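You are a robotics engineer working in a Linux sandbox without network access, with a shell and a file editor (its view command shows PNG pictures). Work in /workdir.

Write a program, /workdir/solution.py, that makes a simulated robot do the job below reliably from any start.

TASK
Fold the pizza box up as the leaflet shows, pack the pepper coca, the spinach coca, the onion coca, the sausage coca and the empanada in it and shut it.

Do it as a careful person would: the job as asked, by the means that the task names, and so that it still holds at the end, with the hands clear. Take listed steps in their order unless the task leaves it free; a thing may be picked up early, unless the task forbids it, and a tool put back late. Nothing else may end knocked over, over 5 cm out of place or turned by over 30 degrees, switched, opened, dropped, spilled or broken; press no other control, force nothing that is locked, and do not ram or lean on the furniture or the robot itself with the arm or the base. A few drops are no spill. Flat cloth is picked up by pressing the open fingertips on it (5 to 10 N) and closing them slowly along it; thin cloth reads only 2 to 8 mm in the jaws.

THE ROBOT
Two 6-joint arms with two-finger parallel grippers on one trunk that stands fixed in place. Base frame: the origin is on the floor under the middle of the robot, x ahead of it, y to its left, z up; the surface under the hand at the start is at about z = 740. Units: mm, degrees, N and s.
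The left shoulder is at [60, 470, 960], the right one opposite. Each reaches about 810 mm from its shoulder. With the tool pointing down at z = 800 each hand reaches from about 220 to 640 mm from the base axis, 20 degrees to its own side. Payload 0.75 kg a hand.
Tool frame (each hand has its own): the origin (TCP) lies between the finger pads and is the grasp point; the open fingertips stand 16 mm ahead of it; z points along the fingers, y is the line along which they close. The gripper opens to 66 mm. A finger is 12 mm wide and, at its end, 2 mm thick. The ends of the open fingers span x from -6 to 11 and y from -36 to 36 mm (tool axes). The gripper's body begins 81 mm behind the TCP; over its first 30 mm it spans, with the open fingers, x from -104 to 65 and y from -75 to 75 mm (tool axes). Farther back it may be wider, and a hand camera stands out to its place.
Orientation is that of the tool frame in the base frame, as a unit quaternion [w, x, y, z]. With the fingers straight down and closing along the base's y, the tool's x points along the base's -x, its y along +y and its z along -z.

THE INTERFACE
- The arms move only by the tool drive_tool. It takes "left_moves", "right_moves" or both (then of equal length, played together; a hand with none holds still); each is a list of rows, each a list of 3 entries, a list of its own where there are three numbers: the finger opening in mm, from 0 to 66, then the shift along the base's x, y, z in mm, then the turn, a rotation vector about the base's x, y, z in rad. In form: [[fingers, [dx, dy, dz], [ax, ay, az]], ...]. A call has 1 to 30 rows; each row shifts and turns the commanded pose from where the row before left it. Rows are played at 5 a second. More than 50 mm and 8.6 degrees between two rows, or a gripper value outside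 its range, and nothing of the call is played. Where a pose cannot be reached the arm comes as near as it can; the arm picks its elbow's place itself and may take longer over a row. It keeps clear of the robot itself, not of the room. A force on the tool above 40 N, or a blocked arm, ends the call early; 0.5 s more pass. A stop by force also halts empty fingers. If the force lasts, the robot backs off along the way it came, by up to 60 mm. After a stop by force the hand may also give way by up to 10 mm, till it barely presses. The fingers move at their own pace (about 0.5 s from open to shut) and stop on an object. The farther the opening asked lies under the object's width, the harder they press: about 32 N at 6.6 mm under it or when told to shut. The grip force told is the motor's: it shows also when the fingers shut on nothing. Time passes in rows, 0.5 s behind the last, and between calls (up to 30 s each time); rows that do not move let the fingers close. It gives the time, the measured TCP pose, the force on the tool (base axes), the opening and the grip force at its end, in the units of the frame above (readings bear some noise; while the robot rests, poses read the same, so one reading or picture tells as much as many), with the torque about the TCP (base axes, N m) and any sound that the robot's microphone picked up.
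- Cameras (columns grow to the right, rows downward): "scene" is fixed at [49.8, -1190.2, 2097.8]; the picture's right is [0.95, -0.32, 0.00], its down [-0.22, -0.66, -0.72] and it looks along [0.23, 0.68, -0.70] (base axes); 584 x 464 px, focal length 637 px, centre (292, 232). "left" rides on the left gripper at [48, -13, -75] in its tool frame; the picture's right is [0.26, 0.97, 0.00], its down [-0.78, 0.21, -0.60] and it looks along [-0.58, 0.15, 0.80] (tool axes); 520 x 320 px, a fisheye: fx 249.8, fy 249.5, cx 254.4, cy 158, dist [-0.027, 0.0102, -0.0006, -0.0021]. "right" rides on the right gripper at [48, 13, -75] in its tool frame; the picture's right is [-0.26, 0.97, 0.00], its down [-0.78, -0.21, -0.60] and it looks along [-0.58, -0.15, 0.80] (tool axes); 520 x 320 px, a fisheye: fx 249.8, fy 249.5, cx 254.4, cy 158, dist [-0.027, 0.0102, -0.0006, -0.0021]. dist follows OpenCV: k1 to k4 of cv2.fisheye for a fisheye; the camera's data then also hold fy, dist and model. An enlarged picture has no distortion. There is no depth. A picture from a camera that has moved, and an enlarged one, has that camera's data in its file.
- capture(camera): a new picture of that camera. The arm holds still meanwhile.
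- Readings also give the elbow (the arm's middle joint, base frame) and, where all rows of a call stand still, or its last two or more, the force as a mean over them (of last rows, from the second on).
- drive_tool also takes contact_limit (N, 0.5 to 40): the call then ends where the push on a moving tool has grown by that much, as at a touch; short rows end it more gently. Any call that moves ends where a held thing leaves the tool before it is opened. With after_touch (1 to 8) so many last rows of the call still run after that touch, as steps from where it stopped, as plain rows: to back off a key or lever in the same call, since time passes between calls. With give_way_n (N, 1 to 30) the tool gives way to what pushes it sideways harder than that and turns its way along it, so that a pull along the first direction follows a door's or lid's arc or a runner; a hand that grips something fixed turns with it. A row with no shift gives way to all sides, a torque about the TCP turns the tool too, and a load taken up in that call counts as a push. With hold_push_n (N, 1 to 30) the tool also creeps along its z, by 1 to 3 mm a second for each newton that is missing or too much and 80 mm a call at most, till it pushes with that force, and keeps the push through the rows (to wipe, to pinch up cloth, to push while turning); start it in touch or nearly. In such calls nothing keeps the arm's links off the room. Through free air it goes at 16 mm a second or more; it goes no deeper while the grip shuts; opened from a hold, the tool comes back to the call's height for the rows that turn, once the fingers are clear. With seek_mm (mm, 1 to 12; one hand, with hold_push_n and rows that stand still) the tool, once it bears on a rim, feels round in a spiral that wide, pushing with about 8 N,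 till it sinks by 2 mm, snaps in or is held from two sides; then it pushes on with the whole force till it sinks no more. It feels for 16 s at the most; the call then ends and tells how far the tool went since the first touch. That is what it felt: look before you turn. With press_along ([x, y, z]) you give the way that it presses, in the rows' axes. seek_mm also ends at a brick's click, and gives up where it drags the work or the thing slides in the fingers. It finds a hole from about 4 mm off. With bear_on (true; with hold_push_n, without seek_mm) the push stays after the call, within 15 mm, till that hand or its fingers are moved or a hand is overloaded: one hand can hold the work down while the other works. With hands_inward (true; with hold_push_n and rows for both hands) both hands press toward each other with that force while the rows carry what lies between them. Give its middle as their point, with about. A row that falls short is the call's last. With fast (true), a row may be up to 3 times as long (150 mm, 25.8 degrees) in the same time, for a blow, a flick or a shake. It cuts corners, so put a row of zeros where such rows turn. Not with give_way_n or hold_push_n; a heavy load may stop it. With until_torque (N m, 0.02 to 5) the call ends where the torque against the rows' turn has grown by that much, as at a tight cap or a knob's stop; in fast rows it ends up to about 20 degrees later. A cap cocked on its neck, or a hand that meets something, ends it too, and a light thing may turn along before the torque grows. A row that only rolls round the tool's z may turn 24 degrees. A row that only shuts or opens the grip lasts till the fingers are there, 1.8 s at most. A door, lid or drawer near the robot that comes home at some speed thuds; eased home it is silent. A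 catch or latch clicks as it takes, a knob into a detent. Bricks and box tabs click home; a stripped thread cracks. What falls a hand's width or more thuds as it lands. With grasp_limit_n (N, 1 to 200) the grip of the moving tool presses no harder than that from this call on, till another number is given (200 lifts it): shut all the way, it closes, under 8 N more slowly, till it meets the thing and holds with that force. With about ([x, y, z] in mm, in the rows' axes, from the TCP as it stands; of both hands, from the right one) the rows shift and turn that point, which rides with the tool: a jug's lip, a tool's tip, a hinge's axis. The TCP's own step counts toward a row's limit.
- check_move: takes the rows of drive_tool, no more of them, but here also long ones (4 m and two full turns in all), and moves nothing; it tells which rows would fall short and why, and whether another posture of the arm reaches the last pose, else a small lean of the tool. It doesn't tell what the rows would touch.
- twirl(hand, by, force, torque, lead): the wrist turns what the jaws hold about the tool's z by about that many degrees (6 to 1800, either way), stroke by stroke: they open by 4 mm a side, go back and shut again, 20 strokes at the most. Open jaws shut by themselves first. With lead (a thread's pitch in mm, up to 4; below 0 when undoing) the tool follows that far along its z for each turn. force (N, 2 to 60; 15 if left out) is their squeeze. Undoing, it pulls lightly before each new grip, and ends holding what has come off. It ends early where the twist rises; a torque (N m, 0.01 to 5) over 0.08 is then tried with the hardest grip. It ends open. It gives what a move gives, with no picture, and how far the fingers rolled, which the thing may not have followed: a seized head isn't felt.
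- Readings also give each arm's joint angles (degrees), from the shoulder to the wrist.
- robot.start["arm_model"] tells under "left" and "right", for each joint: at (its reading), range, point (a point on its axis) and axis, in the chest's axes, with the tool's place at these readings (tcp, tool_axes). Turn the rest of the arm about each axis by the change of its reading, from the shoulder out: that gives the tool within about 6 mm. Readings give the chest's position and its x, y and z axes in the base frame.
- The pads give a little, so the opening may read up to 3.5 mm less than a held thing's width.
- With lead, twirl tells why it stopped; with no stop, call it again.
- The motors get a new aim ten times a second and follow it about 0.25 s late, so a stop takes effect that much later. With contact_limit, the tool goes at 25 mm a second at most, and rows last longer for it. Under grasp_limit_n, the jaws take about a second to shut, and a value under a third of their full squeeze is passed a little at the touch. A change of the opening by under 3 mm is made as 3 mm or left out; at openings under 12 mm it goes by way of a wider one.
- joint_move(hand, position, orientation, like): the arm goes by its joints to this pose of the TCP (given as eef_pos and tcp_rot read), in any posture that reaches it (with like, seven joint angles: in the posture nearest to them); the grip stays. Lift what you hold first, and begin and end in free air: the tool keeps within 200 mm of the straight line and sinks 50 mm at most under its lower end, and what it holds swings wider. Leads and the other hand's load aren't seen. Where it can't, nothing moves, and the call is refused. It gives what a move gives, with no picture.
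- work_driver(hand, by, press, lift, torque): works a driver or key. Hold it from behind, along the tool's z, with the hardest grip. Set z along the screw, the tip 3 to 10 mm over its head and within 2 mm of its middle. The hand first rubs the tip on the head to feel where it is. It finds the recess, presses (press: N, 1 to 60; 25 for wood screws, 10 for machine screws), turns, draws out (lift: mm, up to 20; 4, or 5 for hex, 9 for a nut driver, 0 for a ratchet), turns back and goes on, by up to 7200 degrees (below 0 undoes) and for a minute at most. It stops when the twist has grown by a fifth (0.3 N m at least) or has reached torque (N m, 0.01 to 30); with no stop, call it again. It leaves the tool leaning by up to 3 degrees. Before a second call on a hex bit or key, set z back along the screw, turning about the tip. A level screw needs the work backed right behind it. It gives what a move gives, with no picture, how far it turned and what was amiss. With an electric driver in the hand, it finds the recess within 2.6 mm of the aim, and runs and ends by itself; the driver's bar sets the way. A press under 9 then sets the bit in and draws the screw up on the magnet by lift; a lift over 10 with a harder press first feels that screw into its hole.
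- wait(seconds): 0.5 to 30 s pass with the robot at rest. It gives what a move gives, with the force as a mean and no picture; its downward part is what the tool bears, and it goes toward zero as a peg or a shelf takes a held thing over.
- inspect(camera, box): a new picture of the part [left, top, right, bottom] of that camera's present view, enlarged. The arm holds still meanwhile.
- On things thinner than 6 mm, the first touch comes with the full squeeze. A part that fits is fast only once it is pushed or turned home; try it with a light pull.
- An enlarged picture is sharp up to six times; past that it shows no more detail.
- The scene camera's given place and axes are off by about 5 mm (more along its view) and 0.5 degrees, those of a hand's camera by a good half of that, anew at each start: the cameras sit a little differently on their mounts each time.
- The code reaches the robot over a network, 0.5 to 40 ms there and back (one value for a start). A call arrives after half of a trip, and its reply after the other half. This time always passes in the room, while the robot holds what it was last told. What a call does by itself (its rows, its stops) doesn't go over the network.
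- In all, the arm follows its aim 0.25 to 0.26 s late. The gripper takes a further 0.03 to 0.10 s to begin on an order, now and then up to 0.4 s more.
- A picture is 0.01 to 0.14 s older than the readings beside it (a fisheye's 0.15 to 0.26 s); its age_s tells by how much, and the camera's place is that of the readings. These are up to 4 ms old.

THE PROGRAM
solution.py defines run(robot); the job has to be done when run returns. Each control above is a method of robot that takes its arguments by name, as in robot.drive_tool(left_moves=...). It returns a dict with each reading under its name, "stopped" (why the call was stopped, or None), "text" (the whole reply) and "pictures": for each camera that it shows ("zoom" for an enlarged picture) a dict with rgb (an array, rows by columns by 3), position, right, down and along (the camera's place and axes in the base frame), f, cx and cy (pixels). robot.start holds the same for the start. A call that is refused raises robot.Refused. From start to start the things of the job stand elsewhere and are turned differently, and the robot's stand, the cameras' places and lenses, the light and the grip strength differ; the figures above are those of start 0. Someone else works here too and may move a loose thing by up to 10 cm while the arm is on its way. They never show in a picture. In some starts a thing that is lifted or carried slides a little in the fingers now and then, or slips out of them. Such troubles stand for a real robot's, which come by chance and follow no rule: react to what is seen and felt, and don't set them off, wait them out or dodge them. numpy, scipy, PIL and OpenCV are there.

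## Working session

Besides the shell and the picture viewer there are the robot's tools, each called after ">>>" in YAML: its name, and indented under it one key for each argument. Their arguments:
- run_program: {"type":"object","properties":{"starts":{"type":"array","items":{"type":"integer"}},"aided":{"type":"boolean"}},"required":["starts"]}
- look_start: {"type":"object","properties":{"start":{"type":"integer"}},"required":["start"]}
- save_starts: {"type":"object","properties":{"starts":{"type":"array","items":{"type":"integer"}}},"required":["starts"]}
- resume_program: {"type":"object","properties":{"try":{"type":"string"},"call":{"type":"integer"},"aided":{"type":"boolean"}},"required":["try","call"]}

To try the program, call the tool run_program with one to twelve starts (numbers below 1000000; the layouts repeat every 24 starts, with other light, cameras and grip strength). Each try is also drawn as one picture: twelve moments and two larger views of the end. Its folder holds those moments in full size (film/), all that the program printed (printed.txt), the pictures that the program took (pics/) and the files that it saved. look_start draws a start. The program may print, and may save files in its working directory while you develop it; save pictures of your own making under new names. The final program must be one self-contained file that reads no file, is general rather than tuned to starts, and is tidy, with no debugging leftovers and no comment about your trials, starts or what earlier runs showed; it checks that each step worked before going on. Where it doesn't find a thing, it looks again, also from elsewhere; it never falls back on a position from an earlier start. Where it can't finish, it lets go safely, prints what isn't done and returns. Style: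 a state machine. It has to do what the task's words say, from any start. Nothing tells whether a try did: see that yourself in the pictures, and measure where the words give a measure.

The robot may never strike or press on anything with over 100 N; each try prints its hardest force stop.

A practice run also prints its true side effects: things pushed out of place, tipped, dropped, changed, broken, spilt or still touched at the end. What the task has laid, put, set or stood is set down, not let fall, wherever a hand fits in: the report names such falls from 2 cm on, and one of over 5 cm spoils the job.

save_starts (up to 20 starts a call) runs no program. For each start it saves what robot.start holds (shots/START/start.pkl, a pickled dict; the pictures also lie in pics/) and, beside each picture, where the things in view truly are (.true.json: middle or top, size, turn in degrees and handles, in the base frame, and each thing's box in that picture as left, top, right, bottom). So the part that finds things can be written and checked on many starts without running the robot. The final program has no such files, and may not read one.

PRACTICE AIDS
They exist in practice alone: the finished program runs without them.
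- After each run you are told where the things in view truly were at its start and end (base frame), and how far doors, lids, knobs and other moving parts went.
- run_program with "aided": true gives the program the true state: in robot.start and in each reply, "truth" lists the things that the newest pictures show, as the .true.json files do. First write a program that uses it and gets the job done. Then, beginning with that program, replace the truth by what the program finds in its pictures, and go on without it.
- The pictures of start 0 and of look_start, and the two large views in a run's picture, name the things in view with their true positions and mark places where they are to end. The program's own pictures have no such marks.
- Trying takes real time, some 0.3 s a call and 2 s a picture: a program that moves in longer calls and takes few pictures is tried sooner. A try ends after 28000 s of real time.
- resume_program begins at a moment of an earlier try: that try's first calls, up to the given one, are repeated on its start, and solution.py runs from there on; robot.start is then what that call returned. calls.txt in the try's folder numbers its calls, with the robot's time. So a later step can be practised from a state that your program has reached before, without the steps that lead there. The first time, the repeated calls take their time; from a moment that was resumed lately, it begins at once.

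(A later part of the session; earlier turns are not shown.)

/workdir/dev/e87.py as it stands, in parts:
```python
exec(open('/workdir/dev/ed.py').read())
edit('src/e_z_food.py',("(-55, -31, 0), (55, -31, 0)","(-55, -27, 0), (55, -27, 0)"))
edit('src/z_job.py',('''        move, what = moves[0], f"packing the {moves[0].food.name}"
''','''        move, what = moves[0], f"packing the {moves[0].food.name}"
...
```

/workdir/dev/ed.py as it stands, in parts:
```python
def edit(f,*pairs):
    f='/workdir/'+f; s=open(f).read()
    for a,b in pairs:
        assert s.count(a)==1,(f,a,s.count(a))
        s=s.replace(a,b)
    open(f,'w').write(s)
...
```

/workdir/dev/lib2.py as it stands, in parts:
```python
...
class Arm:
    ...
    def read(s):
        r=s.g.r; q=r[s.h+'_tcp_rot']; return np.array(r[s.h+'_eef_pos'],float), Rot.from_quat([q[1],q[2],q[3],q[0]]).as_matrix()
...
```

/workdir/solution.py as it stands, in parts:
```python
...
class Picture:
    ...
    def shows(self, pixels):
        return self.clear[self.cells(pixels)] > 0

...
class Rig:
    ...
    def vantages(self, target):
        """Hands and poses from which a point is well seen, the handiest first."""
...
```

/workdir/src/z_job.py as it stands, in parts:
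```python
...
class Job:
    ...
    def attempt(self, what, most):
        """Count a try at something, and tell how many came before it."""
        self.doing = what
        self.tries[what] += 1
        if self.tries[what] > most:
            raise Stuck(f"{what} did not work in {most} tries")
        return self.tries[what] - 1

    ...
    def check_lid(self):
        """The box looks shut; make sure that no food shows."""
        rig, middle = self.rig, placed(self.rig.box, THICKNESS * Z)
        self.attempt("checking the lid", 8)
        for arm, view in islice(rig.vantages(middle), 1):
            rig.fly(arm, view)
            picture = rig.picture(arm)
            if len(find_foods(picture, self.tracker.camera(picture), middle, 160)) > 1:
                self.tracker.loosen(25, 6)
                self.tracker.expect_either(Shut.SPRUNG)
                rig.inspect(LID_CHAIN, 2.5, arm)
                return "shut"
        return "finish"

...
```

View /workdir/view/m.png

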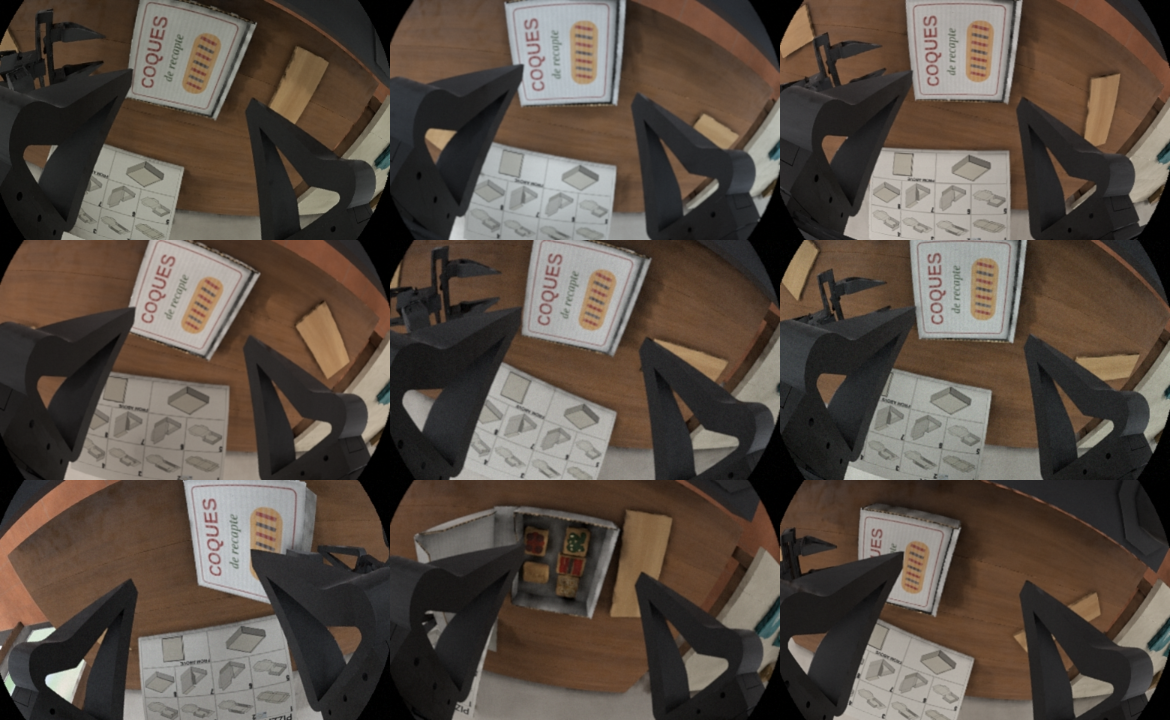

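```bash
cd /workdir; tail -12 runs/090_start83/say.txt; python3 dev/tr.py 090_start83 728 740 BW,L,LF | cut -c1-200; cat src/d_vision.py | sed -n 130,382p
```

```text
631 pack>pack 380 23 173 
653 pack>pack 380 22 173  err[ 0 -3 -1]
676 pack>pack 380 22 173 
697 pack>pack 381 22 173  err[ 1 -3 -1]
697 pack>check_tray 381 22 173  err[ 1 -3 -1]
700 check_tray>shut 381 22 173  err[ 1 -3 -1]
702 shut>shut 382 22 173  err[ 2 -3 -1]
733 EXC the lid is caught
737 recover>shut 398 13 170 BW=93(85) L=81~2(64) LF=62~10(69) RBE=90(96) LBE=90(96) err[ 19 -16  -3]
737 shut>finish 398 13 170 L=81~2(64) LF=62~10(69) err[ 19 -16  -3]
738 finish>None 398 13 170 L=81~2(42) LF=62~10(69) err[ 19 -16  -3]
738 end 03:49 real 3983s cpu 88s sim 1832s
728 t1809 box 380 26 173 BW=90 L=71 LF=107 |l [2 -52 93] miss[-2 -1 -1] ff[0 4 -2] F[6 -9 2] w48 G2 |r [-3 96 36] miss[3 1 2] ff[0 -4 0] F[2 9 2] w45 G0
729 t1810 box 380 26 173 BW=90 L=71 LF=111 |l [2 -51 93] miss[-2 0 -2] ff[0 4 -2] F[4 -9 3] w48 G2 |r [-3 96 36] miss[3 1 2] ff[0 -4 0] F[3 9 2] w45 G0
730 t1810 box 380 27 173 BW=90 L=71 LF=120 |l [2 -47 87] miss[-2 -6 -4] ff[0 4 -2] F[-1 -3 4] w48 G2 |r [-3 96 36] miss[3 1 2] ff[0 -4 0] F[2 8 2] w45 G0
731 t1811 box 380 27 173 BW=90 L=72 LF=121 |l [3 -47 84] miss[-3 -7 -6] ff[0 4 -2] F[-1 -5 6] w48 G3 |r [-3 96 37] miss[3 1 1] ff[0 -4 0] F[3 9 2] w45 G0
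732 t1812 box 380 27 173 BW=90 L=74 LF=121 |l [2 -48 79] miss[-2 -8 -8] ff[0 4 -2] F[-1 -4 6] w48 G4 |r [-3 96 36] miss[3 1 2] ff[0 -4 0] F[1 8 2] w45 G0
733 t1813 box 380 27 173 BW=90 L=77 LF=121 |l [2 -50 73] miss[-2 -8 -9] ff[0 3 -2] F[-2 -3 6] w49 G5 |r [-3 96 36] miss[3 1 2] ff[0 -3 0] F[3 7 1] w45 G0
734 let_go:2498 t1814 box 379 28 173 BW=91 L=78 LF=97 |l [3 -53 69] miss[-3 -4 -4] ff[0 0 0] F[-1 1 4] w63 G1 |r [-1 95 37] miss[1 2 2] ff[0 0 0] F[0 1 1] w45 G0
735 let_go:2499 t1816 box 379 29 173 BW=85 L=65 LF=69
    def doubts(self):
        return dict(zip(CREASES, np.sqrt(np.diag(self.P))[self.ANGLES]))

    @property
    def place_doubt(self):
        return np.sqrt(np.diag(self.P))[self.PLACE]

    def knows(self, creases, within):
        return not self.guesses and self.place_doubt[2] < 1.2 and all(self.doubts[name] < within for name in creases)

    def assume(self, index, value, doubt):
        self.P[index, :] = self.P[:, index] = 0
        self.x[index], self.P[index, index] = value, doubt ** 2

    def assume_place(self, place, mm, degrees):
        for index, value, doubt in zip(np.r_[self.PLACE], place, (mm, mm, degrees)):
            self.assume(index, value, doubt)

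    def assume_angle(self, crease, angle, doubt):
        self.assume(self.ANGLES.start + CREASES.index(crease), angle, doubt)

    def loosen(self, mm, degrees, creases=(), by=0.0):
        """The box may have moved by about so much, and some of its creases too."""
        doubt = np.r_[np.zeros(self.PLACE.start), mm, mm, degrees, [by * (name in set(creases) - set(self.fixed)) for name in CREASES]]
        self.P += np.diag(doubt ** 2)

    def camera(self, picture, x=None):
        """Where a picture was truly taken from."""
        if picture.arm is None:
            return picture.pose
        arm, mount = picture.arm, (self.x if x is None else x)[self.first(picture.arm):][6:12]
        return arm.linkage.pose(self.true_joints(arm, picture.joints, x)) @ nudged(picture.mount, mount)

    def fit_fingers(self, picture):
        """Find where the camera sits on the hand from the outlines of the fingertips."""
        arm = picture.arm
        span = slice(self.first(arm) + 6, self.first(arm) + 12)
        mount = nudged(picture.mount, self.x[span])
        spread = self.P[span, span] + np.diag([0.25] * 3 + [0.06] * 3) ** 2
        points, along, inside = finger_lines(arm.width)
        image = cv2.GaussianBlur(picture.rgb.astype(np.float32).max(2), (0, 0), 0.7)

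        def outline(change):
            at, ahead, within = picture.project(placed(inverse(nudged(mount, change)), [points, points + along, inside]))
            normal = unit((ahead - at)[:, ::-1] * [1, -1])
            return at, normal * np.sign(((at - within) * normal).sum(1))[:, None]

        change = np.zeros(6)
        if spread[0, 0] > 2:
            slides, logarithm, tries = grid(range(-26, 27), range(-26, 27))[:, None], np.log(image + 10), []
            for depth in np.arange(-7.5, 8, 2.5):
                at, normal = outline(np.r_[mount[:3, 2] * depth, 0, 0, 0])
                rise = sample(logarithm, at + slides + normal * 1.5) - sample(logarithm, at + slides - normal * 1.5)
                score = np.clip(rise, -0.5, 0.6).sum(1)
                tries.append((score.max(), *(-slides[score.argmax(), 0] * (105 - depth) * picture.pixel), depth))
            change[:3] = mount[:3, :3] @ max(tries)[1:]
        for reach in (4, 3, 2, 2):
            at, normal = outline(change)
            steps = np.arange(-reach - 1, reach + 1.1, 0.5)
            profile = sample(image, at[:, None] + normal[:, None] * steps[:, None])
            rise = profile[:, 2:] - profile[:, :-2]
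            best = rise[:, 1:-1].argmax(1) + 1
            error, clear = steps[best + 1] + 0.5 * parabola_peak(rise, best), rise[np.arange(len(at)), best] > 10
            J = np.stack([((outline(change + 0.1 * e)[0] - at) * normal).sum(1) / 0.1 for e in np.eye(6)], 1)
            weight = clear / (1 + (3 * error / reach) ** 2) ** 2 / 0.6 ** 2
            information = J.T @ (J * weight[:, None]) + inverse(spread)
            change += np.linalg.solve(information, J.T @ (weight * error) - inverse(spread) @ change)
        if (clear & (abs(error) < 1)).sum() > 24:
            gain = self.P[:, span] @ inverse(spread)
            self.x = self.x + gain @ change
            self.P = self.P - gain @ (spread - inverse(information)) @ gain.T

    def assume_angles(self, guess):
        for crease, (angle, doubt) in guess.items():
            self.assume_angle(crease, angle, doubt)

    def expect_either(self, *guesses):
        """Some creases are in one of several states, each given as angles with their doubts."""
        self.guesses = guesses
        self.assume_angles(guesses[0])

    def fix(self, guess):
        """Some creases can no longer move."""
        self.assume_angles(guess)
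        self.guesses, self.fixed = (), tuple(guess)

    def possible_angles(self):
        """The states that the box may be in, as far as is known."""
        angles, doubts = self.angles, self.doubts
        for guess, sign in product(self.guesses or [{}], (-1.5, 0, 1.5)):
            states = {**{name: (angles[name], doubts[name]) for name in CREASES}, **guess}
            yield {name: angle + sign * doubt for name, (angle, doubt) in states.items()}

    def second_thought(self, fit):
        """Search anew for each panel that is not where it was thought to be, in case that fits far better."""
        for crease in (name for name in fit.contradicted if name not in self.fixed):
            doubter = copy.deepcopy(self)
            doubter.assume_angles({name: (angle, 20) for name, angle in self.angles.items() if hangs_on(name, crease)})
            other = BoxFit(doubter, fit.picture, fit.guess)
            other.run()
            is_better = other.matched > max(fit.matched + 8, 0.78 * other.expected) and other.score > fit.score + 20
            if is_better and abs(other.x - fit.x)[self.ANGLES].max() > 12:
                return other
        return fit

    def fit_blank(self, places, pictures):
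        """Settle on the first of these places that several pictures bear out. Tells whether there is one."""
        x, P = self.x, self.P
        for place in places:
            self.x, self.P = x.copy(), P.copy()
            self.assume_place(place, 15, 3)
            if sum(self.fit_box(picture, strict=True) for picture in pictures) >= 3:
                return True
        return False

    def fit_box(self, picture, strict=False):
        """Match the box's model to a picture. Tells whether the picture agrees with it, or if strict, bears it out."""
        fits = []
        for guess in self.guesses or [{}]:
            self.assume_angles(guess)
            fits.append(BoxFit(self, picture, guess))
            fits[-1].run()
        fit = max(fits, key=lambda fit: fit.score)
        self.assume_angles(fit.guess)
        fit = self.second_thought(fit)
        if fit.matched < min(max(0.5 * fit.expected, 40), max(0.75 * fit.expected, 20)):
            return not strict and (fit.expected < 25 or fit.matched > 0.55 * fit.expected)
        close = [other for other in fits if other.score > fit.score - 12]
        if all(abs(other.x - fit.x)[self.ANGLES].max() < 10 for other in close):
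            self.x, self.P, self.guesses = fit.x[:self.SIZE], inverse(fit.information)[:self.SIZE, :self.SIZE], ()
        return True


class BoxFit:
    """One picture's match: a coarse search for the place and for doubtful creases, then a fine fit of all."""

    def __init__(self, tracker, picture, guess):
        self.tracker, self.picture, self.guess = tracker, picture, guess
        self.prior = np.r_[tracker.x, np.zeros(len(tracker.PICTURE_DOUBT))]
        self.x = self.prior.copy()
        self.spread = np.diag(np.r_[np.zeros(tracker.SIZE), tracker.PICTURE_DOUBT ** 2])
        self.spread[:tracker.SIZE, :tracker.SIZE] = tracker.P
        self.information = inverse(self.spread)
        self.open = np.array([doubt > 2.5 for doubt in tracker.doubts.values()])
        self.matched, self.expected, self.contradicted = 0, 0, []

    def run(self):
        wrist = self.tracker.first(self.picture.arm) + 3
        self.search_place()
        self.refine((4, 3) if self.spread[wrist, wrist] < 0.3 else (12, 12, 9, 6, 4, 3))
        self.search_angles()
        self.refine((4, 3, 2, 2))

    @property
    def score(self):
        return self.matched - (self.expected - self.matched)

    def camera(self, x):
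        """The camera's pose in the box's frame."""
        T = inverse(planar(x[Tracker.PLACE])) @ self.tracker.camera(self.picture, x)
        return nudged(T, x[Tracker.SIZE:][:6])

    def angles(self):
        return dict(zip(CREASES, self.x[Tracker.ANGLES] + self.x[Tracker.SIZE + 6:]))

    def sensitivity(self):
        """How the camera's pose and the creases change with the state."""
        G, here, first = np.zeros((6 + len(CREASES), len(self.x))), self.camera(self.x), self.tracker.first(self.picture.arm)
        for k in np.r_[first:first + Tracker.PER_ARM, Tracker.PLACE]:
            G[:6, k] = difference(self.camera(self.x + 1e-3 * np.eye(len(self.x))[k]), here) / 1e-3
        G[6:, Tracker.ANGLES], G[:, Tracker.SIZE:] = np.eye(len(CREASES)), np.eye(len(G))
        return G

    def settled(self):
        """The samples that hang on no crease whose angle is still open."""
        return ~SOLID.turns_with[:, self.open].any(1)[SOLID.panels]

    def support(self, maps, camera, points, across):
        """How well the picture bears out each edge point, seen from a camera or from each of many."""
        view = inverse(camera)
        at = self.picture.project(placed(view, points))
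        way = self.picture.project(placed(view, points + across)) - at
        heading = np.rint(bearing(way[..., 1], way[..., 0]) / 30).astype(int) % 12
        return (maps[(heading, *self.picture.cells(at))] - 0.3) * self.picture.shows(at)

    def search_place(self):
        camera = self.camera(self.x)
        G = self.sensitivity()[:6]
        doubt = np.sqrt(np.diag(G @ self.spread @ G.T))
        mm, degrees = self.tracker.place_doubt[:2].max() + doubt[3:5].max() * camera[2, 3] / 57, doubt[5]
        points, across, _ = SOLID.edges(self.angles(), camera[:3, 3], self.picture.pixel, self.settled())
        if len(points) < 20:
            return
        pick = np.linspace(0, len(points) - 1, min(len(points), 160)).astype(int)
        best = np.zeros(3)
        reach = np.clip(3 * np.array([mm, mm, degrees]), [4, 4, 1.5], [110, 110, 24])
        for _ in range(2):
            slack = int(np.clip(reach[0] / 9 / (camera[2, 3] * self.picture.pixel), 2, 8))
            moves = best + grid(*(np.linspace(-r, r, n) for r, n in zip(reach, (17, 17, 11))))
            score = self.support(self.picture.edge_maps(slack), inverse(planar(moves, 0)) @ camera, points[pick], across[pick])
            best = moves[(score.sum(1) - 0.5 * ((moves / [mm + 1, mm + 1, degrees + 0.5]) ** 2).sum(1)).argmax()]
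            reach = reach / 4
            if slack == 2:
                break
        self.x[Tracker.PLACE] += np.r_[(planar(self.x[Tracker.PLACE])[:2, :2] @ best[:2]), best[2]]

    def search_angles(self):
        maps, camera = self.picture.edge_maps(2), self.camera(self.x)
        for k in np.flatnonzero(self.open):
            name, index = CREASES[k], Tracker.ANGLES.start + k
            self.open[k] = False
            among = SOLID.turns_with[SOLID.panels, k] & self.settled()
            doubt = np.sqrt(self.spread[index, index])
            reach = max(3 * doubt, 24)
            tries = np.arange(-reach, reach + 1, 0.7 if name in ("back wall", "lid") else 1.5)
            tries = tries[abs(self.prior[index] + tries - 60) < 130]
            scores = np.array([self.support(maps, camera, *SOLID.edges(
                {**self.angles(), name: self.prior[index] + off}, camera[:3, 3], self.picture.pixel, among)[:2]).sum()
                for off in tries])
            ranks = scores - np.minimum(0.5 * (tries / doubt) ** 2, 5)
            best = ranks.argmax()
            rivals = ranks[abs(tries - tries[best]) > 12]
            if among.any() and scores[best] > 2 and ranks[best] > rivals.max(initial=-9) + 1:
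                self.x[index] = self.prior[index] + tries[best]
            else:
                self.open[k] = True

    def refine(self, reaches):
        for reach in reaches:
            camera, angles, picture = self.camera(self.x), self.angles(), self.picture
            points, across, index = SOLID.edges(angles, camera[:3, 3], picture.pixel, self.settled())
            keep = picture.shows(picture.project(placed(inverse(camera), points)))
            keep &= placed(planar(self.x[Tracker.PLACE]), points)[:, 0] > STAND_EDGE + 5
            points, across, index = points[keep], across[keep], index[keep]
            sight = points - camera[:3, 3]
            span = length(sight) * picture.pixel
            error, found = picture.find_edges(unit(sight) @ camera[:3, :3], across @ camera[:3, :3], reach)
            hinges, axes = SOLID.crease_axes(angles)
            lever = (np.cross(axes, points[:, None] - hinges) * across[:, None]).sum(2) * SOLID.turns_with[SOLID.panels[index]]
            J = np.c_[-across, -np.radians(np.cross(sight, across)), np.radians(lever)] / span[:, None] @ self.sensitivity()
            doubt = 0.5 ** 2 + (SOLID.doubt[index] / span) ** 2
            change, slack = np.zeros(len(self.x)), inverse(self.spread)
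            for scale in (reach / 2, reach / 3):
                weight = found / (1 + (error - J @ change) ** 2 / (scale ** 2 + doubt)) ** 2 / doubt / max(4, scale ** 2)
                self.information = J.T @ (J * weight[:, None]) + slack
                change = np.linalg.solve(self.information, J.T @ (weight * error) - slack @ (self.x - self.prior))
            self.x += change
        met = found & ((error - J @ change) ** 2 < 1 + doubt)
        before_table = length(camera[:2, 3] - sight[:, :2] * camera[2, 3] / np.minimum(sight[:, 2:], -1e-3)) < 650
        due = met | before_table
        self.matched, self.expected = met.sum(), due.sum()
        own = {name: met[due & (SOLID.panels[index] == k)] for k, name in enumerate(CREASES, 1)}
        self.contradicted = [name for name, hits in own.items() if len(hits) >= 10 and hits.mean() < 0.35]
```

```bash
cd /workdir; cat > /tmp/e3.py <<'E'
exec(open('/workdir/dev/ed.py').read())
edit('src/z_job.py',('''make sure that no food shows."""''','''make sure that no food shows to either hand."""'''),
('''        self.attempt("checking the lid", 8)
        for arm, view in islice(rig.vantages(middle), 1):
''','''        self.attempt("checking the lid", 8)
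        for arm, view in dict(list(rig.vantages(middle))[::-1]).items():
'''))
E
python3 /tmp/e3.py; sh b.sh; grep -n "def check_lid" -A16 solution.py
```

```text
2763:    def check_lid(self):
2764-        """The box looks shut; make sure that no food shows to either hand."""
2765-        rig, middle = self.rig, placed(self.rig.box, THICKNESS * Z)
2766-        self.attempt("checking the lid", 8)
2767-        for arm, view in dict(list(rig.vantages(middle))[::-1]).items():
2768-            rig.fly(arm, view)
2769-            picture = rig.picture(arm)
2770-            if len(find_foods(picture, self.tracker.camera(picture), middle, 160)) > 1:
2771-                self.tracker.loosen(25, 6)
2772-                self.tracker.expect_either(Shut.SPRUNG)
2773-                rig.inspect(LID_CHAIN, 2.5, arm)
2774-                return "shut"
2775-        return "finish"
2776-
2777-    def finish(self):
2778-        self.rig.park(*self.rig.arms)
2779-
```

>>> run_program:
  starts: [107,111,116,98,99,101,102,106,108,109,110,112]
  aided: true

```text
start 107: the program ran to its end; ended at 1884 s after 747 calls; force stops 2, the hardest at 40 N; side effects: none; picture: runs/091_start107/film.png
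truly, at the start (base frame, mm): pizza box middle [391.0, 106.0, 741.0], turned -160.0 degrees; pepper coca middle [642.0, 301.0, 760.0], turned 11.0 degrees; pizza box inside top [392.0, 105.0, 743.0], turned -160.0 degrees; spinach coca middle [618.0, 383.0, 760.0], turned 10.0 degrees; onion coca middle [594.0, 464.0, 760.0], turned 20.0 degrees; sausage coca middle [658.0, -415.0, 760.0], turned 103.0 degrees; empanada middle [575.0, -434.0, 760.0], turned 106.0 degrees; pizza box left front ear middle [472.0, 260.0, 741.0], turned to -0.0 degrees (shut 90.0, open 0.0); pizza box inner wall middle [333.0, 271.0, 741.0], turned to -0.0 degrees (shut 90.0, open 0.0); pizza box wall top middle [342.0, 244.0, 741.0], turned to -0.0 degrees (shut 90.0, open 0.0); pizza box front wall middle [352.0, 217.0, 741.0], turned to -0.0 degrees (shut 90.0, open 0.0); serving board middle [618.0, 383.0, 745.0], turned 16.0 degrees; pizza box left side middle [511.0, 149.0, 741.0], turned to 0.0 degrees (shut 90.0, open 0.0); pizza box right back ear middle [311.0, -46.0, 741.0], turned to 0.0 degrees (shut 90.0, open 0.0); pizza box right lid wing middle [360.0, -152.0, 741.0], turned to 0.0 degrees (shut 90.0, open 0.0); pizza box right side middle [272.0, 64.0, 741.0], turned to 0.0 degrees (shut 90.0, open 0.0)
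truly, at the end (base frame, mm): pizza box middle [409.0, 84.0, 741.0], turned 180.0 degrees; pizza box inside top [409.0, 82.0, 743.0], turned 180.0 degrees; pizza box wall top middle [410.0, 172.0, 793.0], turned to 81.2 degrees (shut 90.0, open 0.0); pizza box front wall middle [410.0, 175.0, 767.0], turned to 89.5 degrees (shut 90.0, open 0.0); pizza box inner wall middle [410.0, 168.0, 768.0], turned to 97.9 degrees (shut 90.0, open 0.0); pizza box lid flap middle [410.0, 164.0, 765.0], turned to 86.3 degrees (shut 90.0, open 0.0); serving board middle [617.0, -424.0, 745.0], turned 103.0 degrees; serving board middle [618.0, 383.0, 745.0], turned 16.0 degrees; pizza box right side middle [308.0, 84.0, 767.0], turned to 90.8 degrees (shut 90.0, open 0.0); pizza box right lid wing middle [314.0, 80.0, 769.0], turned to 94.5 degrees (shut 90.0, open 0.0); pizza box lid middle [409.0, 77.0, 789.0], turned to 93.6 degrees (shut 90.0, open 0.0)
truly, parts that move: pizza box left front ear turns from 90 (shut) to 0 (open) degrees: -0 at the start, -70 to 164 on the way, 89.6 at the end; pizza box inner wall turns from 90 (shut) to 0 (open) degrees: -0 at the start, -0.2 to 109.2 on the way, 97.9 at the end; pizza box wall top turns from 90 (shut) to 0 (open) degrees: -0 at the start, -0.2 to 97.7 on the way, 81.2 at the end; pizza box front wall turns from 90 (shut) to 0 (open) degrees: -0 at the start, -0.1 to 90.5 on the way, 89.5 at the end; pizza box left side turns from 90 (shut) to 0 (open) degrees: 0 at the start, 0 to 159.7 on the way, 89.8 at the end; pizza box right back ear turns from 90 (shut) to 0 (open) degrees: 0 at the start, -56.5 to 164.8 on the way, 98 at the end; pizza box right lid wing turns from 90 (shut) to 0 (open) degrees: 0 at the start,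 0 to 158.2 on the way, 94.5 at the end; pizza box right side turns from 90 (shut) to 0 (open) degrees: 0 at the start, 0 to 155.3 on the way, 90.8 at the end

start 111: the program ran to its end; ended at 1683 s after 674 calls; force stops 0; side effects: coca piece1 broken; picture: runs/091_start111/film.png
truly, at the start (base frame, mm): pizza box middle [403.0, 53.0, 741.0], turned 164.0 degrees; pepper coca middle [480.0, 478.0, 760.0], turned 98.0 degrees; pizza box inside top [403.0, 51.0, 743.0], turned 164.0 degrees; spinach coca middle [397.0, 458.0, 760.0], turned 97.0 degrees; onion coca middle [314.0, 439.0, 760.0], turned 107.0 degrees; sausage coca middle [666.0, -384.0, 760.0], turned 101.0 degrees; empanada middle [582.0, -399.0, 760.0], turned 104.0 degrees; pizza box inner wall middle [453.0, 220.0, 741.0], turned to -0.0 degrees (shut 90.0, open 0.0); serving board middle [397.0, 458.0, 745.0], turned 103.0 degrees; pizza box right front ear middle [315.0, 202.0, 741.0], turned to -0.0 degrees (shut 90.0, open 0.0); pizza box wall top middle [445.0, 193.0, 741.0], turned to -0.0 degrees (shut 90.0, open 0.0); pizza box front wall middle [437.0, 165.0, 741.0], turned to -0.0 degrees (shut 90.0, open 0.0); pizza box right back ear middle [249.0, -23.0, 741.0], turned to 0.0 degrees (shut 90.0, open 0.0); pizza box right lid wing middle [225.0, -137.0, 741.0], turned to 0.0 degrees (shut 90.0, open 0.0); pizza box back wall middle [370.0, -60.0, 741.0], turned to -0.0 degrees (shut 90.0, open 0.0); pizza box lid middle [338.0, -167.0, 741.0], turned to 0.0 degrees (shut 90.0, open 0.0)
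truly, at the end (base frame, mm): pizza box middle [403.0, 32.0, 741.0], turned 174.0 degrees; pizza box inside top [403.0, 30.0, 743.0], turned 174.0 degrees; serving board middle [398.0, 458.0, 745.0], turned 103.0 degrees; pizza box wall top middle [413.0, 120.0, 793.0], turned to 80.8 degrees (shut 90.0, open 0.0); pizza box front wall middle [414.0, 123.0, 767.0], turned to 89.5 degrees (shut 90.0, open 0.0); serving board middle [624.0, -391.0, 745.0], turned 101.0 degrees; pizza box inner wall middle [413.0, 116.0, 769.0], turned to 98.3 degrees (shut 90.0, open 0.0); pizza box lid flap middle [412.0, 112.0, 765.0], turned to 85.3 degrees (shut 90.0, open 0.0)
truly, parts that move: pizza box inner wall turns from 90 (shut) to 0 (open) degrees: -0 at the start, -0.1 to 109.9 on the way, 98.3 at the end; pizza box right front ear turns from 90 (shut) to 0 (open) degrees: -0 at the start, -71.7 to 163.6 on the way, 89.6 at the end; pizza box wall top turns from 90 (shut) to 0 (open) degrees: -0 at the start, -0.1 to 98 on the way, 80.8 at the end; pizza box front wall turns from 90 (shut) to 0 (open) degrees: -0 at the start, -0.1 to 90.5 on the way, 89.5 at the end; pizza box right back ear turns from 90 (shut) to 0 (open) degrees: 0 at the start, -71.7 to 164.9 on the way, 90.6 at the end; pizza box right lid wing turns from 90 (shut) to 0 (open) degrees: 0 at the start, 0 to 159.8 on the way, 95.5 at the end; pizza box back wall turns from 90 (shut) to 0 (open) degrees: -0 at the start, -1.8 to 90.8 on the way, 87.7 at the end; pizza box lid turns from 90 (shut) to 0 (open) degrees: 0 at the start, -1.2 to 94.5 on the way, 94.5 at the end

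start 116: the program ran to its end; ended at 1830 s after 712 calls; force stops 0; side effects: none; picture: runs/091_start116/film.png
truly, at the start (base frame, mm): pizza box middle [333.0, 103.0, 742.0], turned -165.0 degrees; pepper coca middle [308.0, 457.0, 760.0], turned -21.0 degrees; pizza box inside top [333.0, 102.0, 743.0], turned -165.0 degrees; spinach coca middle [332.0, 538.0, 760.0], turned -23.0 degrees; onion coca middle [356.0, 620.0, 760.0], turned -13.0 degrees; sausage coca middle [358.0, -393.0, 760.0], turned 54.0 degrees; empanada middle [289.0, -343.0, 760.0], turned 57.0 degrees; pizza box right back ear middle [240.0, -42.0, 742.0], turned to 0.0 degrees (shut 90.0, open 0.0); pizza box back wall middle [363.0, -10.0, 742.0], turned to -0.0 degrees (shut 90.0, open 0.0); pizza box right side middle [210.0, 70.0, 742.0], turned to -0.0 degrees (shut 90.0, open 0.0); pizza box right lid wing middle [280.0, -152.0, 741.0], turned to 0.0 degrees (shut 90.0, open 0.0); pizza box lid middle [392.0, -118.0, 741.0], turned to 0.0 degrees (shut 90.0, open 0.0); pizza box right front ear middle [180.0, 184.0, 741.0], turned to 0.0 degrees (shut 90.0, open 0.0); pizza box front wall middle [303.0, 216.0, 741.0], turned to 0.0 degrees (shut 90.0, open 0.0); pizza box left back ear middle [486.0, 23.0, 742.0], turned to -0.0 degrees (shut 90.0, open 0.0); pizza box left side middle [456.0, 136.0, 742.0], turned to -0.0 degrees (shut 90.0, open 0.0)
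truly, at the end (base frame, mm): pizza box middle [336.0, 84.0, 741.0], turned -173.0 degrees; pizza box inside top [336.0, 82.0, 743.0], turned -173.0 degrees; serving board middle [332.0, 538.0, 745.0], turned -16.0 degrees; serving board middle [323.0, -368.0, 745.0], turned 54.0 degrees; pizza box wall top middle [325.0, 172.0, 793.0], turned to 81.1 degrees (shut 90.0, open 0.0); pizza box front wall middle [325.0, 175.0, 767.0], turned to 89.5 degrees (shut 90.0, open 0.0); pizza box inner wall middle [326.0, 168.0, 768.0], turned to 98.0 degrees (shut 90.0, open 0.0); pizza box lid flap middle [326.0, 163.0, 765.0], turned to 85.6 degrees (shut 90.0, open 0.0); pizza box lid middle [337.0, 77.0, 789.0], turned to 94.2 degrees (shut 90.0, open 0.0); pizza box right side middle [236.0, 71.0, 767.0], turned to 91.5 degrees (shut 90.0, open 0.0); pizza box right lid wing middle [241.0, 68.0, 769.0], turned to 92.6 degrees (shut 90.0, open 0.0); pizza box left side middle [436.0, 96.0, 767.0], turned to 91.5 degrees (shut 90.0, open 0.0)
truly, parts that move: pizza box right back ear turns from 90 (shut) to 0 (open) degrees: 0 at the start, -67.6 to 161.7 on the way, 93.3 at the end; pizza box back wall turns from 90 (shut) to 0 (open) degrees: -0 at the start, -2.8 to 90.7 on the way, 88 at the end; pizza box right side turns from 90 (shut) to 0 (open) degrees: -0 at the start, -0 to 158.8 on the way, 91.5 at the end; pizza box right lid wing turns from 90 (shut) to 0 (open) degrees: 0 at the start, 0 to 156.5 on the way, 92.6 at the end; pizza box lid turns from 90 (shut) to 0 (open) degrees: 0 at the start, -1.9 to 94.2 on the way, 94.2 at the end; pizza box right front ear turns from 90 (shut) to 0 (open) degrees: 0 at the start, -67.2 to 163.2 on the way, 89.7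 at the end; pizza box front wall turns from 90 (shut) to 0 (open) degrees: 0 at the start, 0 to 90.2 on the way, 89.5 at the end; pizza box left back ear turns from 90 (shut) to 0 (open) degrees: -0 at the start, -68.6 to 166.8 on the way, 93.6 at the end

start 98: the program ran to its end; ended at 2001 s after 803 calls; force stops 1, the hardest at 40 N; side effects: none; picture: runs/091_start98/film.png
truly, at the start (base frame, mm): pizza box middle [450.0, 30.0, 741.0], turned 180.0 degrees; pepper coca middle [576.0, 454.0, 760.0], turned -165.0 degrees; pizza box inside top [450.0, 29.0, 743.0], turned 180.0 degrees; spinach coca middle [605.0, 374.0, 760.0], turned -166.0 degrees; onion coca middle [635.0, 294.0, 760.0], turned -156.0 degrees; sausage coca middle [347.0, -463.0, 760.0], turned 78.0 degrees; empanada middle [264.0, -445.0, 760.0], turned 81.0 degrees; pizza box right back ear middle [322.0, -86.0, 741.0], turned to 0.0 degrees (shut 90.0, open 0.0); pizza box right side middle [323.0, 31.0, 741.0], turned to 0.0 degrees (shut 90.0, open 0.0); pizza box right lid wing middle [332.0, -202.0, 741.0], turned to 0.0 degrees (shut 90.0, open 0.0); pizza box back wall middle [449.0, -87.0, 741.0], turned to -0.0 degrees (shut 90.0, open 0.0); pizza box right front ear middle [323.0, 148.0, 741.0], turned to -0.0 degrees (shut 90.0, open 0.0); pizza box lid middle [449.0, -199.0, 741.0], turned to 0.0 degrees (shut 90.0, open 0.0); pizza box front wall middle [450.0, 148.0, 741.0], turned to -0.0 degrees (shut 90.0, open 0.0); pizza box wall top middle [451.0, 177.0, 741.0], turned to -0.0 degrees (shut 90.0, open 0.0); pizza box lid flap middle [449.0, -306.0, 741.0], turned to 0.0 degrees (shut 90.0, open 0.0)
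truly, at the end (base frame, mm): pizza box middle [364.0, 86.0, 741.0], turned -175.0 degrees; pizza box inside top [364.0, 84.0, 743.0], turned -175.0 degrees; serving board middle [303.0, -453.0, 745.0], turned 78.0 degrees; pizza box wall top middle [356.0, 174.0, 793.0], turned to 82.9 degrees (shut 90.0, open 0.0); pizza box front wall middle [356.0, 177.0, 767.0], turned to 89.5 degrees (shut 90.0, open 0.0); pizza box inner wall middle [356.0, 170.0, 768.0], turned to 96.2 degrees (shut 90.0, open 0.0); pizza box lid flap middle [357.0, 166.0, 765.0], turned to 85.8 degrees (shut 90.0, open 0.0); serving board middle [605.0, 374.0, 745.0], turned -160.0 degrees; pizza box lid middle [365.0, 79.0, 789.0], turned to 94.0 degrees (shut 90.0, open 0.0); pizza box right side middle [264.0, 76.0, 767.0], turned to 91.4 degrees (shut 90.0, open 0.0); pizza box right lid wing middle [270.0, 73.0, 769.0], turned to 95.5 degrees (shut 90.0, open 0.0)
truly, parts that move: pizza box right back ear turns from 90 (shut) to 0 (open) degrees: 0 at the start, -78.9 to 162.2 on the way, 95.2 at the end; pizza box right side turns from 90 (shut) to 0 (open) degrees: 0 at the start, 0 to 161.1 on the way, 91.4 at the end; pizza box right lid wing turns from 90 (shut) to 0 (open) degrees: 0 at the start, 0 to 159.9 on the way, 95.5 at the end; pizza box back wall turns from 90 (shut) to 0 (open) degrees: -0 at the start, -3.3 to 90.7 on the way, 88.1 at the end; pizza box right front ear turns from 90 (shut) to 0 (open) degrees: -0 at the start, -78.9 to 161.8 on the way, 89.6 at the end; pizza box lid turns from 90 (shut) to 0 (open) degrees: 0 at the start, -1.2 to 94 on the way, 94 at the end; pizza box front wall turns from 90 (shut) to 0 (open) degrees: -0 at the start, -0.1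 to 90.5 on the way, 89.5 at the end; pizza box wall top turns from 90 (shut) to 0 (open) degrees: -0 at the start, -0.1 to 97.7 on the way, 82.9 at the end

start 99: the program ran to its end; ended at 1816 s after 733 calls; force stops 2, the hardest at 40 N; side effects: none; picture: runs/091_start99/film.png
truly, at the start (base frame, mm): pizza box middle [367.0, -36.0, 741.0], turned 176.0 degrees; pepper coca middle [501.0, 427.0, 760.0], turned 127.0 degrees; pizza box inside top [367.0, -38.0, 743.0], turned 176.0 degrees; spinach coca middle [438.0, 370.0, 760.0], turned 126.0 degrees; onion coca middle [375.0, 312.0, 760.0], turned 136.0 degrees; sausage coca middle [334.0, -503.0, 760.0], turned -132.0 degrees; empanada middle [397.0, -560.0, 760.0], turned -129.0 degrees; pizza box inner wall middle [381.0, 138.0, 741.0], turned to -0.0 degrees (shut 90.0, open 0.0); pizza box wall top middle [379.0, 109.0, 741.0], turned to -0.0 degrees (shut 90.0, open 0.0); pizza box front wall middle [376.0, 81.0, 741.0], turned to -0.0 degrees (shut 90.0, open 0.0); pizza box right front ear middle [250.0, 91.0, 741.0], turned to -0.0 degrees (shut 90.0, open 0.0); pizza box left front ear middle [503.0, 71.0, 741.0], turned to -0.0 degrees (shut 90.0, open 0.0); pizza box back wall middle [358.0, -153.0, 741.0], turned to -0.0 degrees (shut 90.0, open 0.0); pizza box right back ear middle [232.0, -143.0, 741.0], turned to 0.0 degrees (shut 90.0, open 0.0); pizza box lid middle [350.0, -265.0, 741.0], turned to 0.0 degrees (shut 90.0, open 0.0); serving board middle [438.0, 370.0, 745.0], turned 132.0 degrees
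truly, at the end (base frame, mm): pizza box middle [355.0, 27.0, 741.0], turned -171.0 degrees; pizza box inside top [355.0, 25.0, 743.0], turned -171.0 degrees; serving board middle [363.0, -530.0, 745.0], turned -132.0 degrees; serving board middle [438.0, 370.0, 745.0], turned 132.0 degrees; pizza box wall top middle [340.0, 114.0, 793.0], turned to 81.5 degrees (shut 90.0, open 0.0); pizza box front wall middle [340.0, 118.0, 767.0], turned to 89.5 degrees (shut 90.0, open 0.0); pizza box inner wall middle [341.0, 111.0, 768.0], turned to 97.6 degrees (shut 90.0, open 0.0); pizza box lid flap middle [342.0, 106.0, 765.0], turned to 85.3 degrees (shut 90.0, open 0.0)
truly, parts that move: pizza box inner wall turns from 90 (shut) to 0 (open) degrees: -0 at the start, -0 to 110.3 on the way, 97.6 at the end; pizza box wall top turns from 90 (shut) to 0 (open) degrees: -0 at the start, -0.4 to 97.2 on the way, 81.5 at the end; pizza box front wall turns from 90 (shut) to 0 (open) degrees: -0 at the start, -2.1 to 90.4 on the way, 89.5 at the end; pizza box right front ear turns from 90 (shut) to 0 (open) degrees: -0 at the start, -78.9 to 162.6 on the way, 89.6 at the end; pizza box left front ear turns from 90 (shut) to 0 (open) degrees: -0 at the start, -76.9 to 162.1 on the way, 89.6 at the end; pizza box back wall turns from 90 (shut) to 0 (open) degrees: -0 at the start, -0.8 to 90.7 on the way, 87.7 at the end; pizza box right back ear turns from 90 (shut) to 0 (open) degrees: 0 at the start, -78.9 to 162.3 on the way, 89.5 at the end; pizza box lid turns from 90 (shut) to 0 (open) degrees: 0 at the start, -1.3 to 94.6 on the way, 94.5 at the end

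start 101: the program ran to its end; ended at 1835 s after 732 calls; force stops 0; side effects: none; picture: runs/091_start101/film.png
truly, at the start (base frame, mm): pizza box middle [399.0, 76.0, 741.0], turned 179.0 degrees; pepper coca middle [518.0, 530.0, 760.0], turned 172.0 degrees; pizza box inside top [399.0, 74.0, 743.0], turned 179.0 degrees; spinach coca middle [513.0, 445.0, 760.0], turned 171.0 degrees; onion coca middle [508.0, 360.0, 760.0], turned -179.0 degrees; sausage coca middle [500.0, -466.0, 760.0], turned -51.0 degrees; empanada middle [566.0, -413.0, 760.0], turned -48.0 degrees; pizza box inner wall middle [404.0, 250.0, 741.0], turned to -0.0 degrees (shut 90.0, open 0.0); pizza box back wall middle [396.0, -41.0, 741.0], turned to -0.0 degrees (shut 90.0, open 0.0); pizza box lid middle [393.0, -153.0, 741.0], turned to 0.0 degrees (shut 90.0, open 0.0); pizza box right back ear middle [269.0, -37.0, 741.0], turned to 0.0 degrees (shut 90.0, open 0.0); pizza box right lid wing middle [276.0, -154.0, 741.0], turned to 0.0 degrees (shut 90.0, open 0.0); pizza box wall top middle [403.0, 222.0, 741.0], turned to -0.0 degrees (shut 90.0, open 0.0); serving board middle [513.0, 445.0, 745.0], turned 177.0 degrees; pizza box front wall middle [402.0, 193.0, 741.0], turned to -0.0 degrees (shut 90.0, open 0.0); pizza box left front ear middle [529.0, 190.0, 741.0], turned to -0.0 degrees (shut 90.0, open 0.0)
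truly, at the end (base frame, mm): pizza box middle [375.0, 48.0, 741.0], turned 174.0 degrees; pizza box inside top [374.0, 46.0, 743.0], turned 174.0 degrees; serving board middle [513.0, 445.0, 745.0], turned 177.0 degrees; serving board middle [533.0, -439.0, 745.0], turned -52.0 degrees; pizza box wall top middle [384.0, 136.0, 793.0], turned to 80.7 degrees (shut 90.0, open 0.0); pizza box front wall middle [384.0, 139.0, 767.0], turned to 89.5 degrees (shut 90.0, open 0.0); pizza box inner wall middle [384.0, 132.0, 769.0], turned to 98.4 degrees (shut 90.0, open 0.0); pizza box lid flap middle [383.0, 128.0, 765.0], turned to 85.4 degrees (shut 90.0, open 0.0)
truly, parts that move: pizza box inner wall turns from 90 (shut) to 0 (open) degrees: -0 at the start, -0.1 to 110.4 on the way, 98.4 at the end; pizza box back wall turns from 90 (shut) to 0 (open) degrees: -0 at the start, -1.7 to 90.7 on the way, 87.8 at the end; pizza box lid turns from 90 (shut) to 0 (open) degrees: 0 at the start, -1.3 to 94.4 on the way, 94.4 at the end; pizza box right back ear turns from 90 (shut) to 0 (open) degrees: 0 at the start, -55.6 to 165.3 on the way, 91.6 at the end; pizza box right lid wing turns from 90 (shut) to 0 (open) degrees: 0 at the start, 0 to 158.2 on the way, 94.7 at the end; pizza box wall top turns from 90 (shut) to 0 (open) degrees: -0 at the start, -0.1 to 98 on the way, 80.7 at the end; pizza box front wall turns from 90 (shut) to 0 (open) degrees: -0 at the start, -0.1 to 90.5 on the way, 89.5 at the end; pizza box left front ear turns from 90 (shut) to 0 (open) degrees: -0 at the start, -75.3 to 162.4 on the way, 89.6 at the end

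start 102: the program ran to its end; ended at 1798 s after 733 calls; force stops 2, the hardest at 40 N; side effects: none; picture: runs/091_start102/film.png
truly, at the start (base frame, mm): pizza box middle [412.0, 163.0, 741.0], turned 148.0 degrees; pepper coca middle [677.0, 493.0, 760.0], turned 88.0 degrees; pizza box inside top [411.0, 162.0, 743.0], turned 148.0 degrees; spinach coca middle [592.0, 489.0, 760.0], turned 87.0 degrees; onion coca middle [507.0, 485.0, 760.0], turned 97.0 degrees; sausage coca middle [425.0, -382.0, 760.0], turned -134.0 degrees; empanada middle [486.0, -442.0, 760.0], turned -131.0 degrees; pizza box lid middle [290.0, -31.0, 741.0], turned to -0.0 degrees (shut 90.0, open 0.0); pizza box right front ear middle [367.0, 330.0, 741.0], turned to -0.0 degrees (shut 90.0, open 0.0); pizza box lid flap middle [233.0, -122.0, 741.0], turned to 0.0 degrees (shut 90.0, open 0.0); pizza box right lid wing middle [189.0, 28.0, 741.0], turned to 0.0 degrees (shut 90.0, open 0.0); pizza box left lid wing middle [387.0, -96.0, 741.0], turned to 0.0 degrees (shut 90.0, open 0.0); pizza box back wall middle [350.0, 64.0, 741.0], turned to -0.0 degrees (shut 90.0, open 0.0); pizza box front wall middle [474.0, 262.0, 741.0], turned to -0.0 degrees (shut 90.0, open 0.0); pizza box wall top middle [490.0, 287.0, 741.0], turned to -0.0 degrees (shut 90.0, open 0.0); pizza box inner wall middle [505.0, 311.0, 741.0], turned to -0.0 degrees (shut 90.0, open 0.0)
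truly, at the end (base frame, mm): pizza box middle [331.0, 103.0, 741.0], turned -180.0 degrees; pizza box inside top [331.0, 102.0, 743.0], turned -180.0 degrees; serving board middle [455.0, -412.0, 745.0], turned -134.0 degrees; pizza box wall top middle [331.0, 192.0, 793.0], turned to 81.2 degrees (shut 90.0, open 0.0); pizza box front wall middle [331.0, 195.0, 767.0], turned to 89.5 degrees (shut 90.0, open 0.0); pizza box inner wall middle [331.0, 188.0, 768.0], turned to 97.9 degrees (shut 90.0, open 0.0); pizza box lid flap middle [331.0, 184.0, 765.0], turned to 85.3 degrees (shut 90.0, open 0.0); serving board middle [592.0, 489.0, 745.0], turned 93.0 degrees; pizza box lid middle [331.0, 96.0, 789.0], turned to 94.5 degrees (shut 90.0, open 0.0); pizza box right side middle [231.0, 103.0, 767.0], turned to 91.4 degrees (shut 90.0, open 0.0); pizza box right lid wing middle [236.0, 98.0, 769.0], turned to 94.6 degrees (shut 90.0, open 0.0); pizza box left side middle [432.0, 104.0, 767.0], turned to 91.5 degrees (shut 90.0, open 0.0)
truly, parts that move: pizza box lid turns from 90 (shut) to 0 (open) degrees: -0 at the start, -1.6 to 94.5 on the way, 94.5 at the end; pizza box right front ear turns from 90 (shut) to 0 (open) degrees: -0 at the start, -66.2 to 163.2 on the way, 89.6 at the end; pizza box lid flap turns from 90 (shut) to 0 (open) degrees: 0 at the start, 0 to 112.6 on the way, 85.3 at the end; pizza box right lid wing turns from 90 (shut) to 0 (open) degrees: 0 at the start, 0 to 158.3 on the way, 94.6 at the end; pizza box left lid wing turns from 90 (shut) to 0 (open) degrees: 0 at the start, 0 to 159.8 on the way, 95.7 at the end; pizza box back wall turns from 90 (shut) to 0 (open) degrees: -0 at the start, -3.2 to 90.7 on the way, 87.7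 at the end; pizza box front wall turns from 90 (shut) to 0 (open) degrees: -0 at the start, -0 to 90.5 on the way, 89.5 at the end; pizza box wall top turns from 90 (shut) to 0 (open) degrees: -0 at the start, -0.2 to 97.5 on the way, 81.2 at the end

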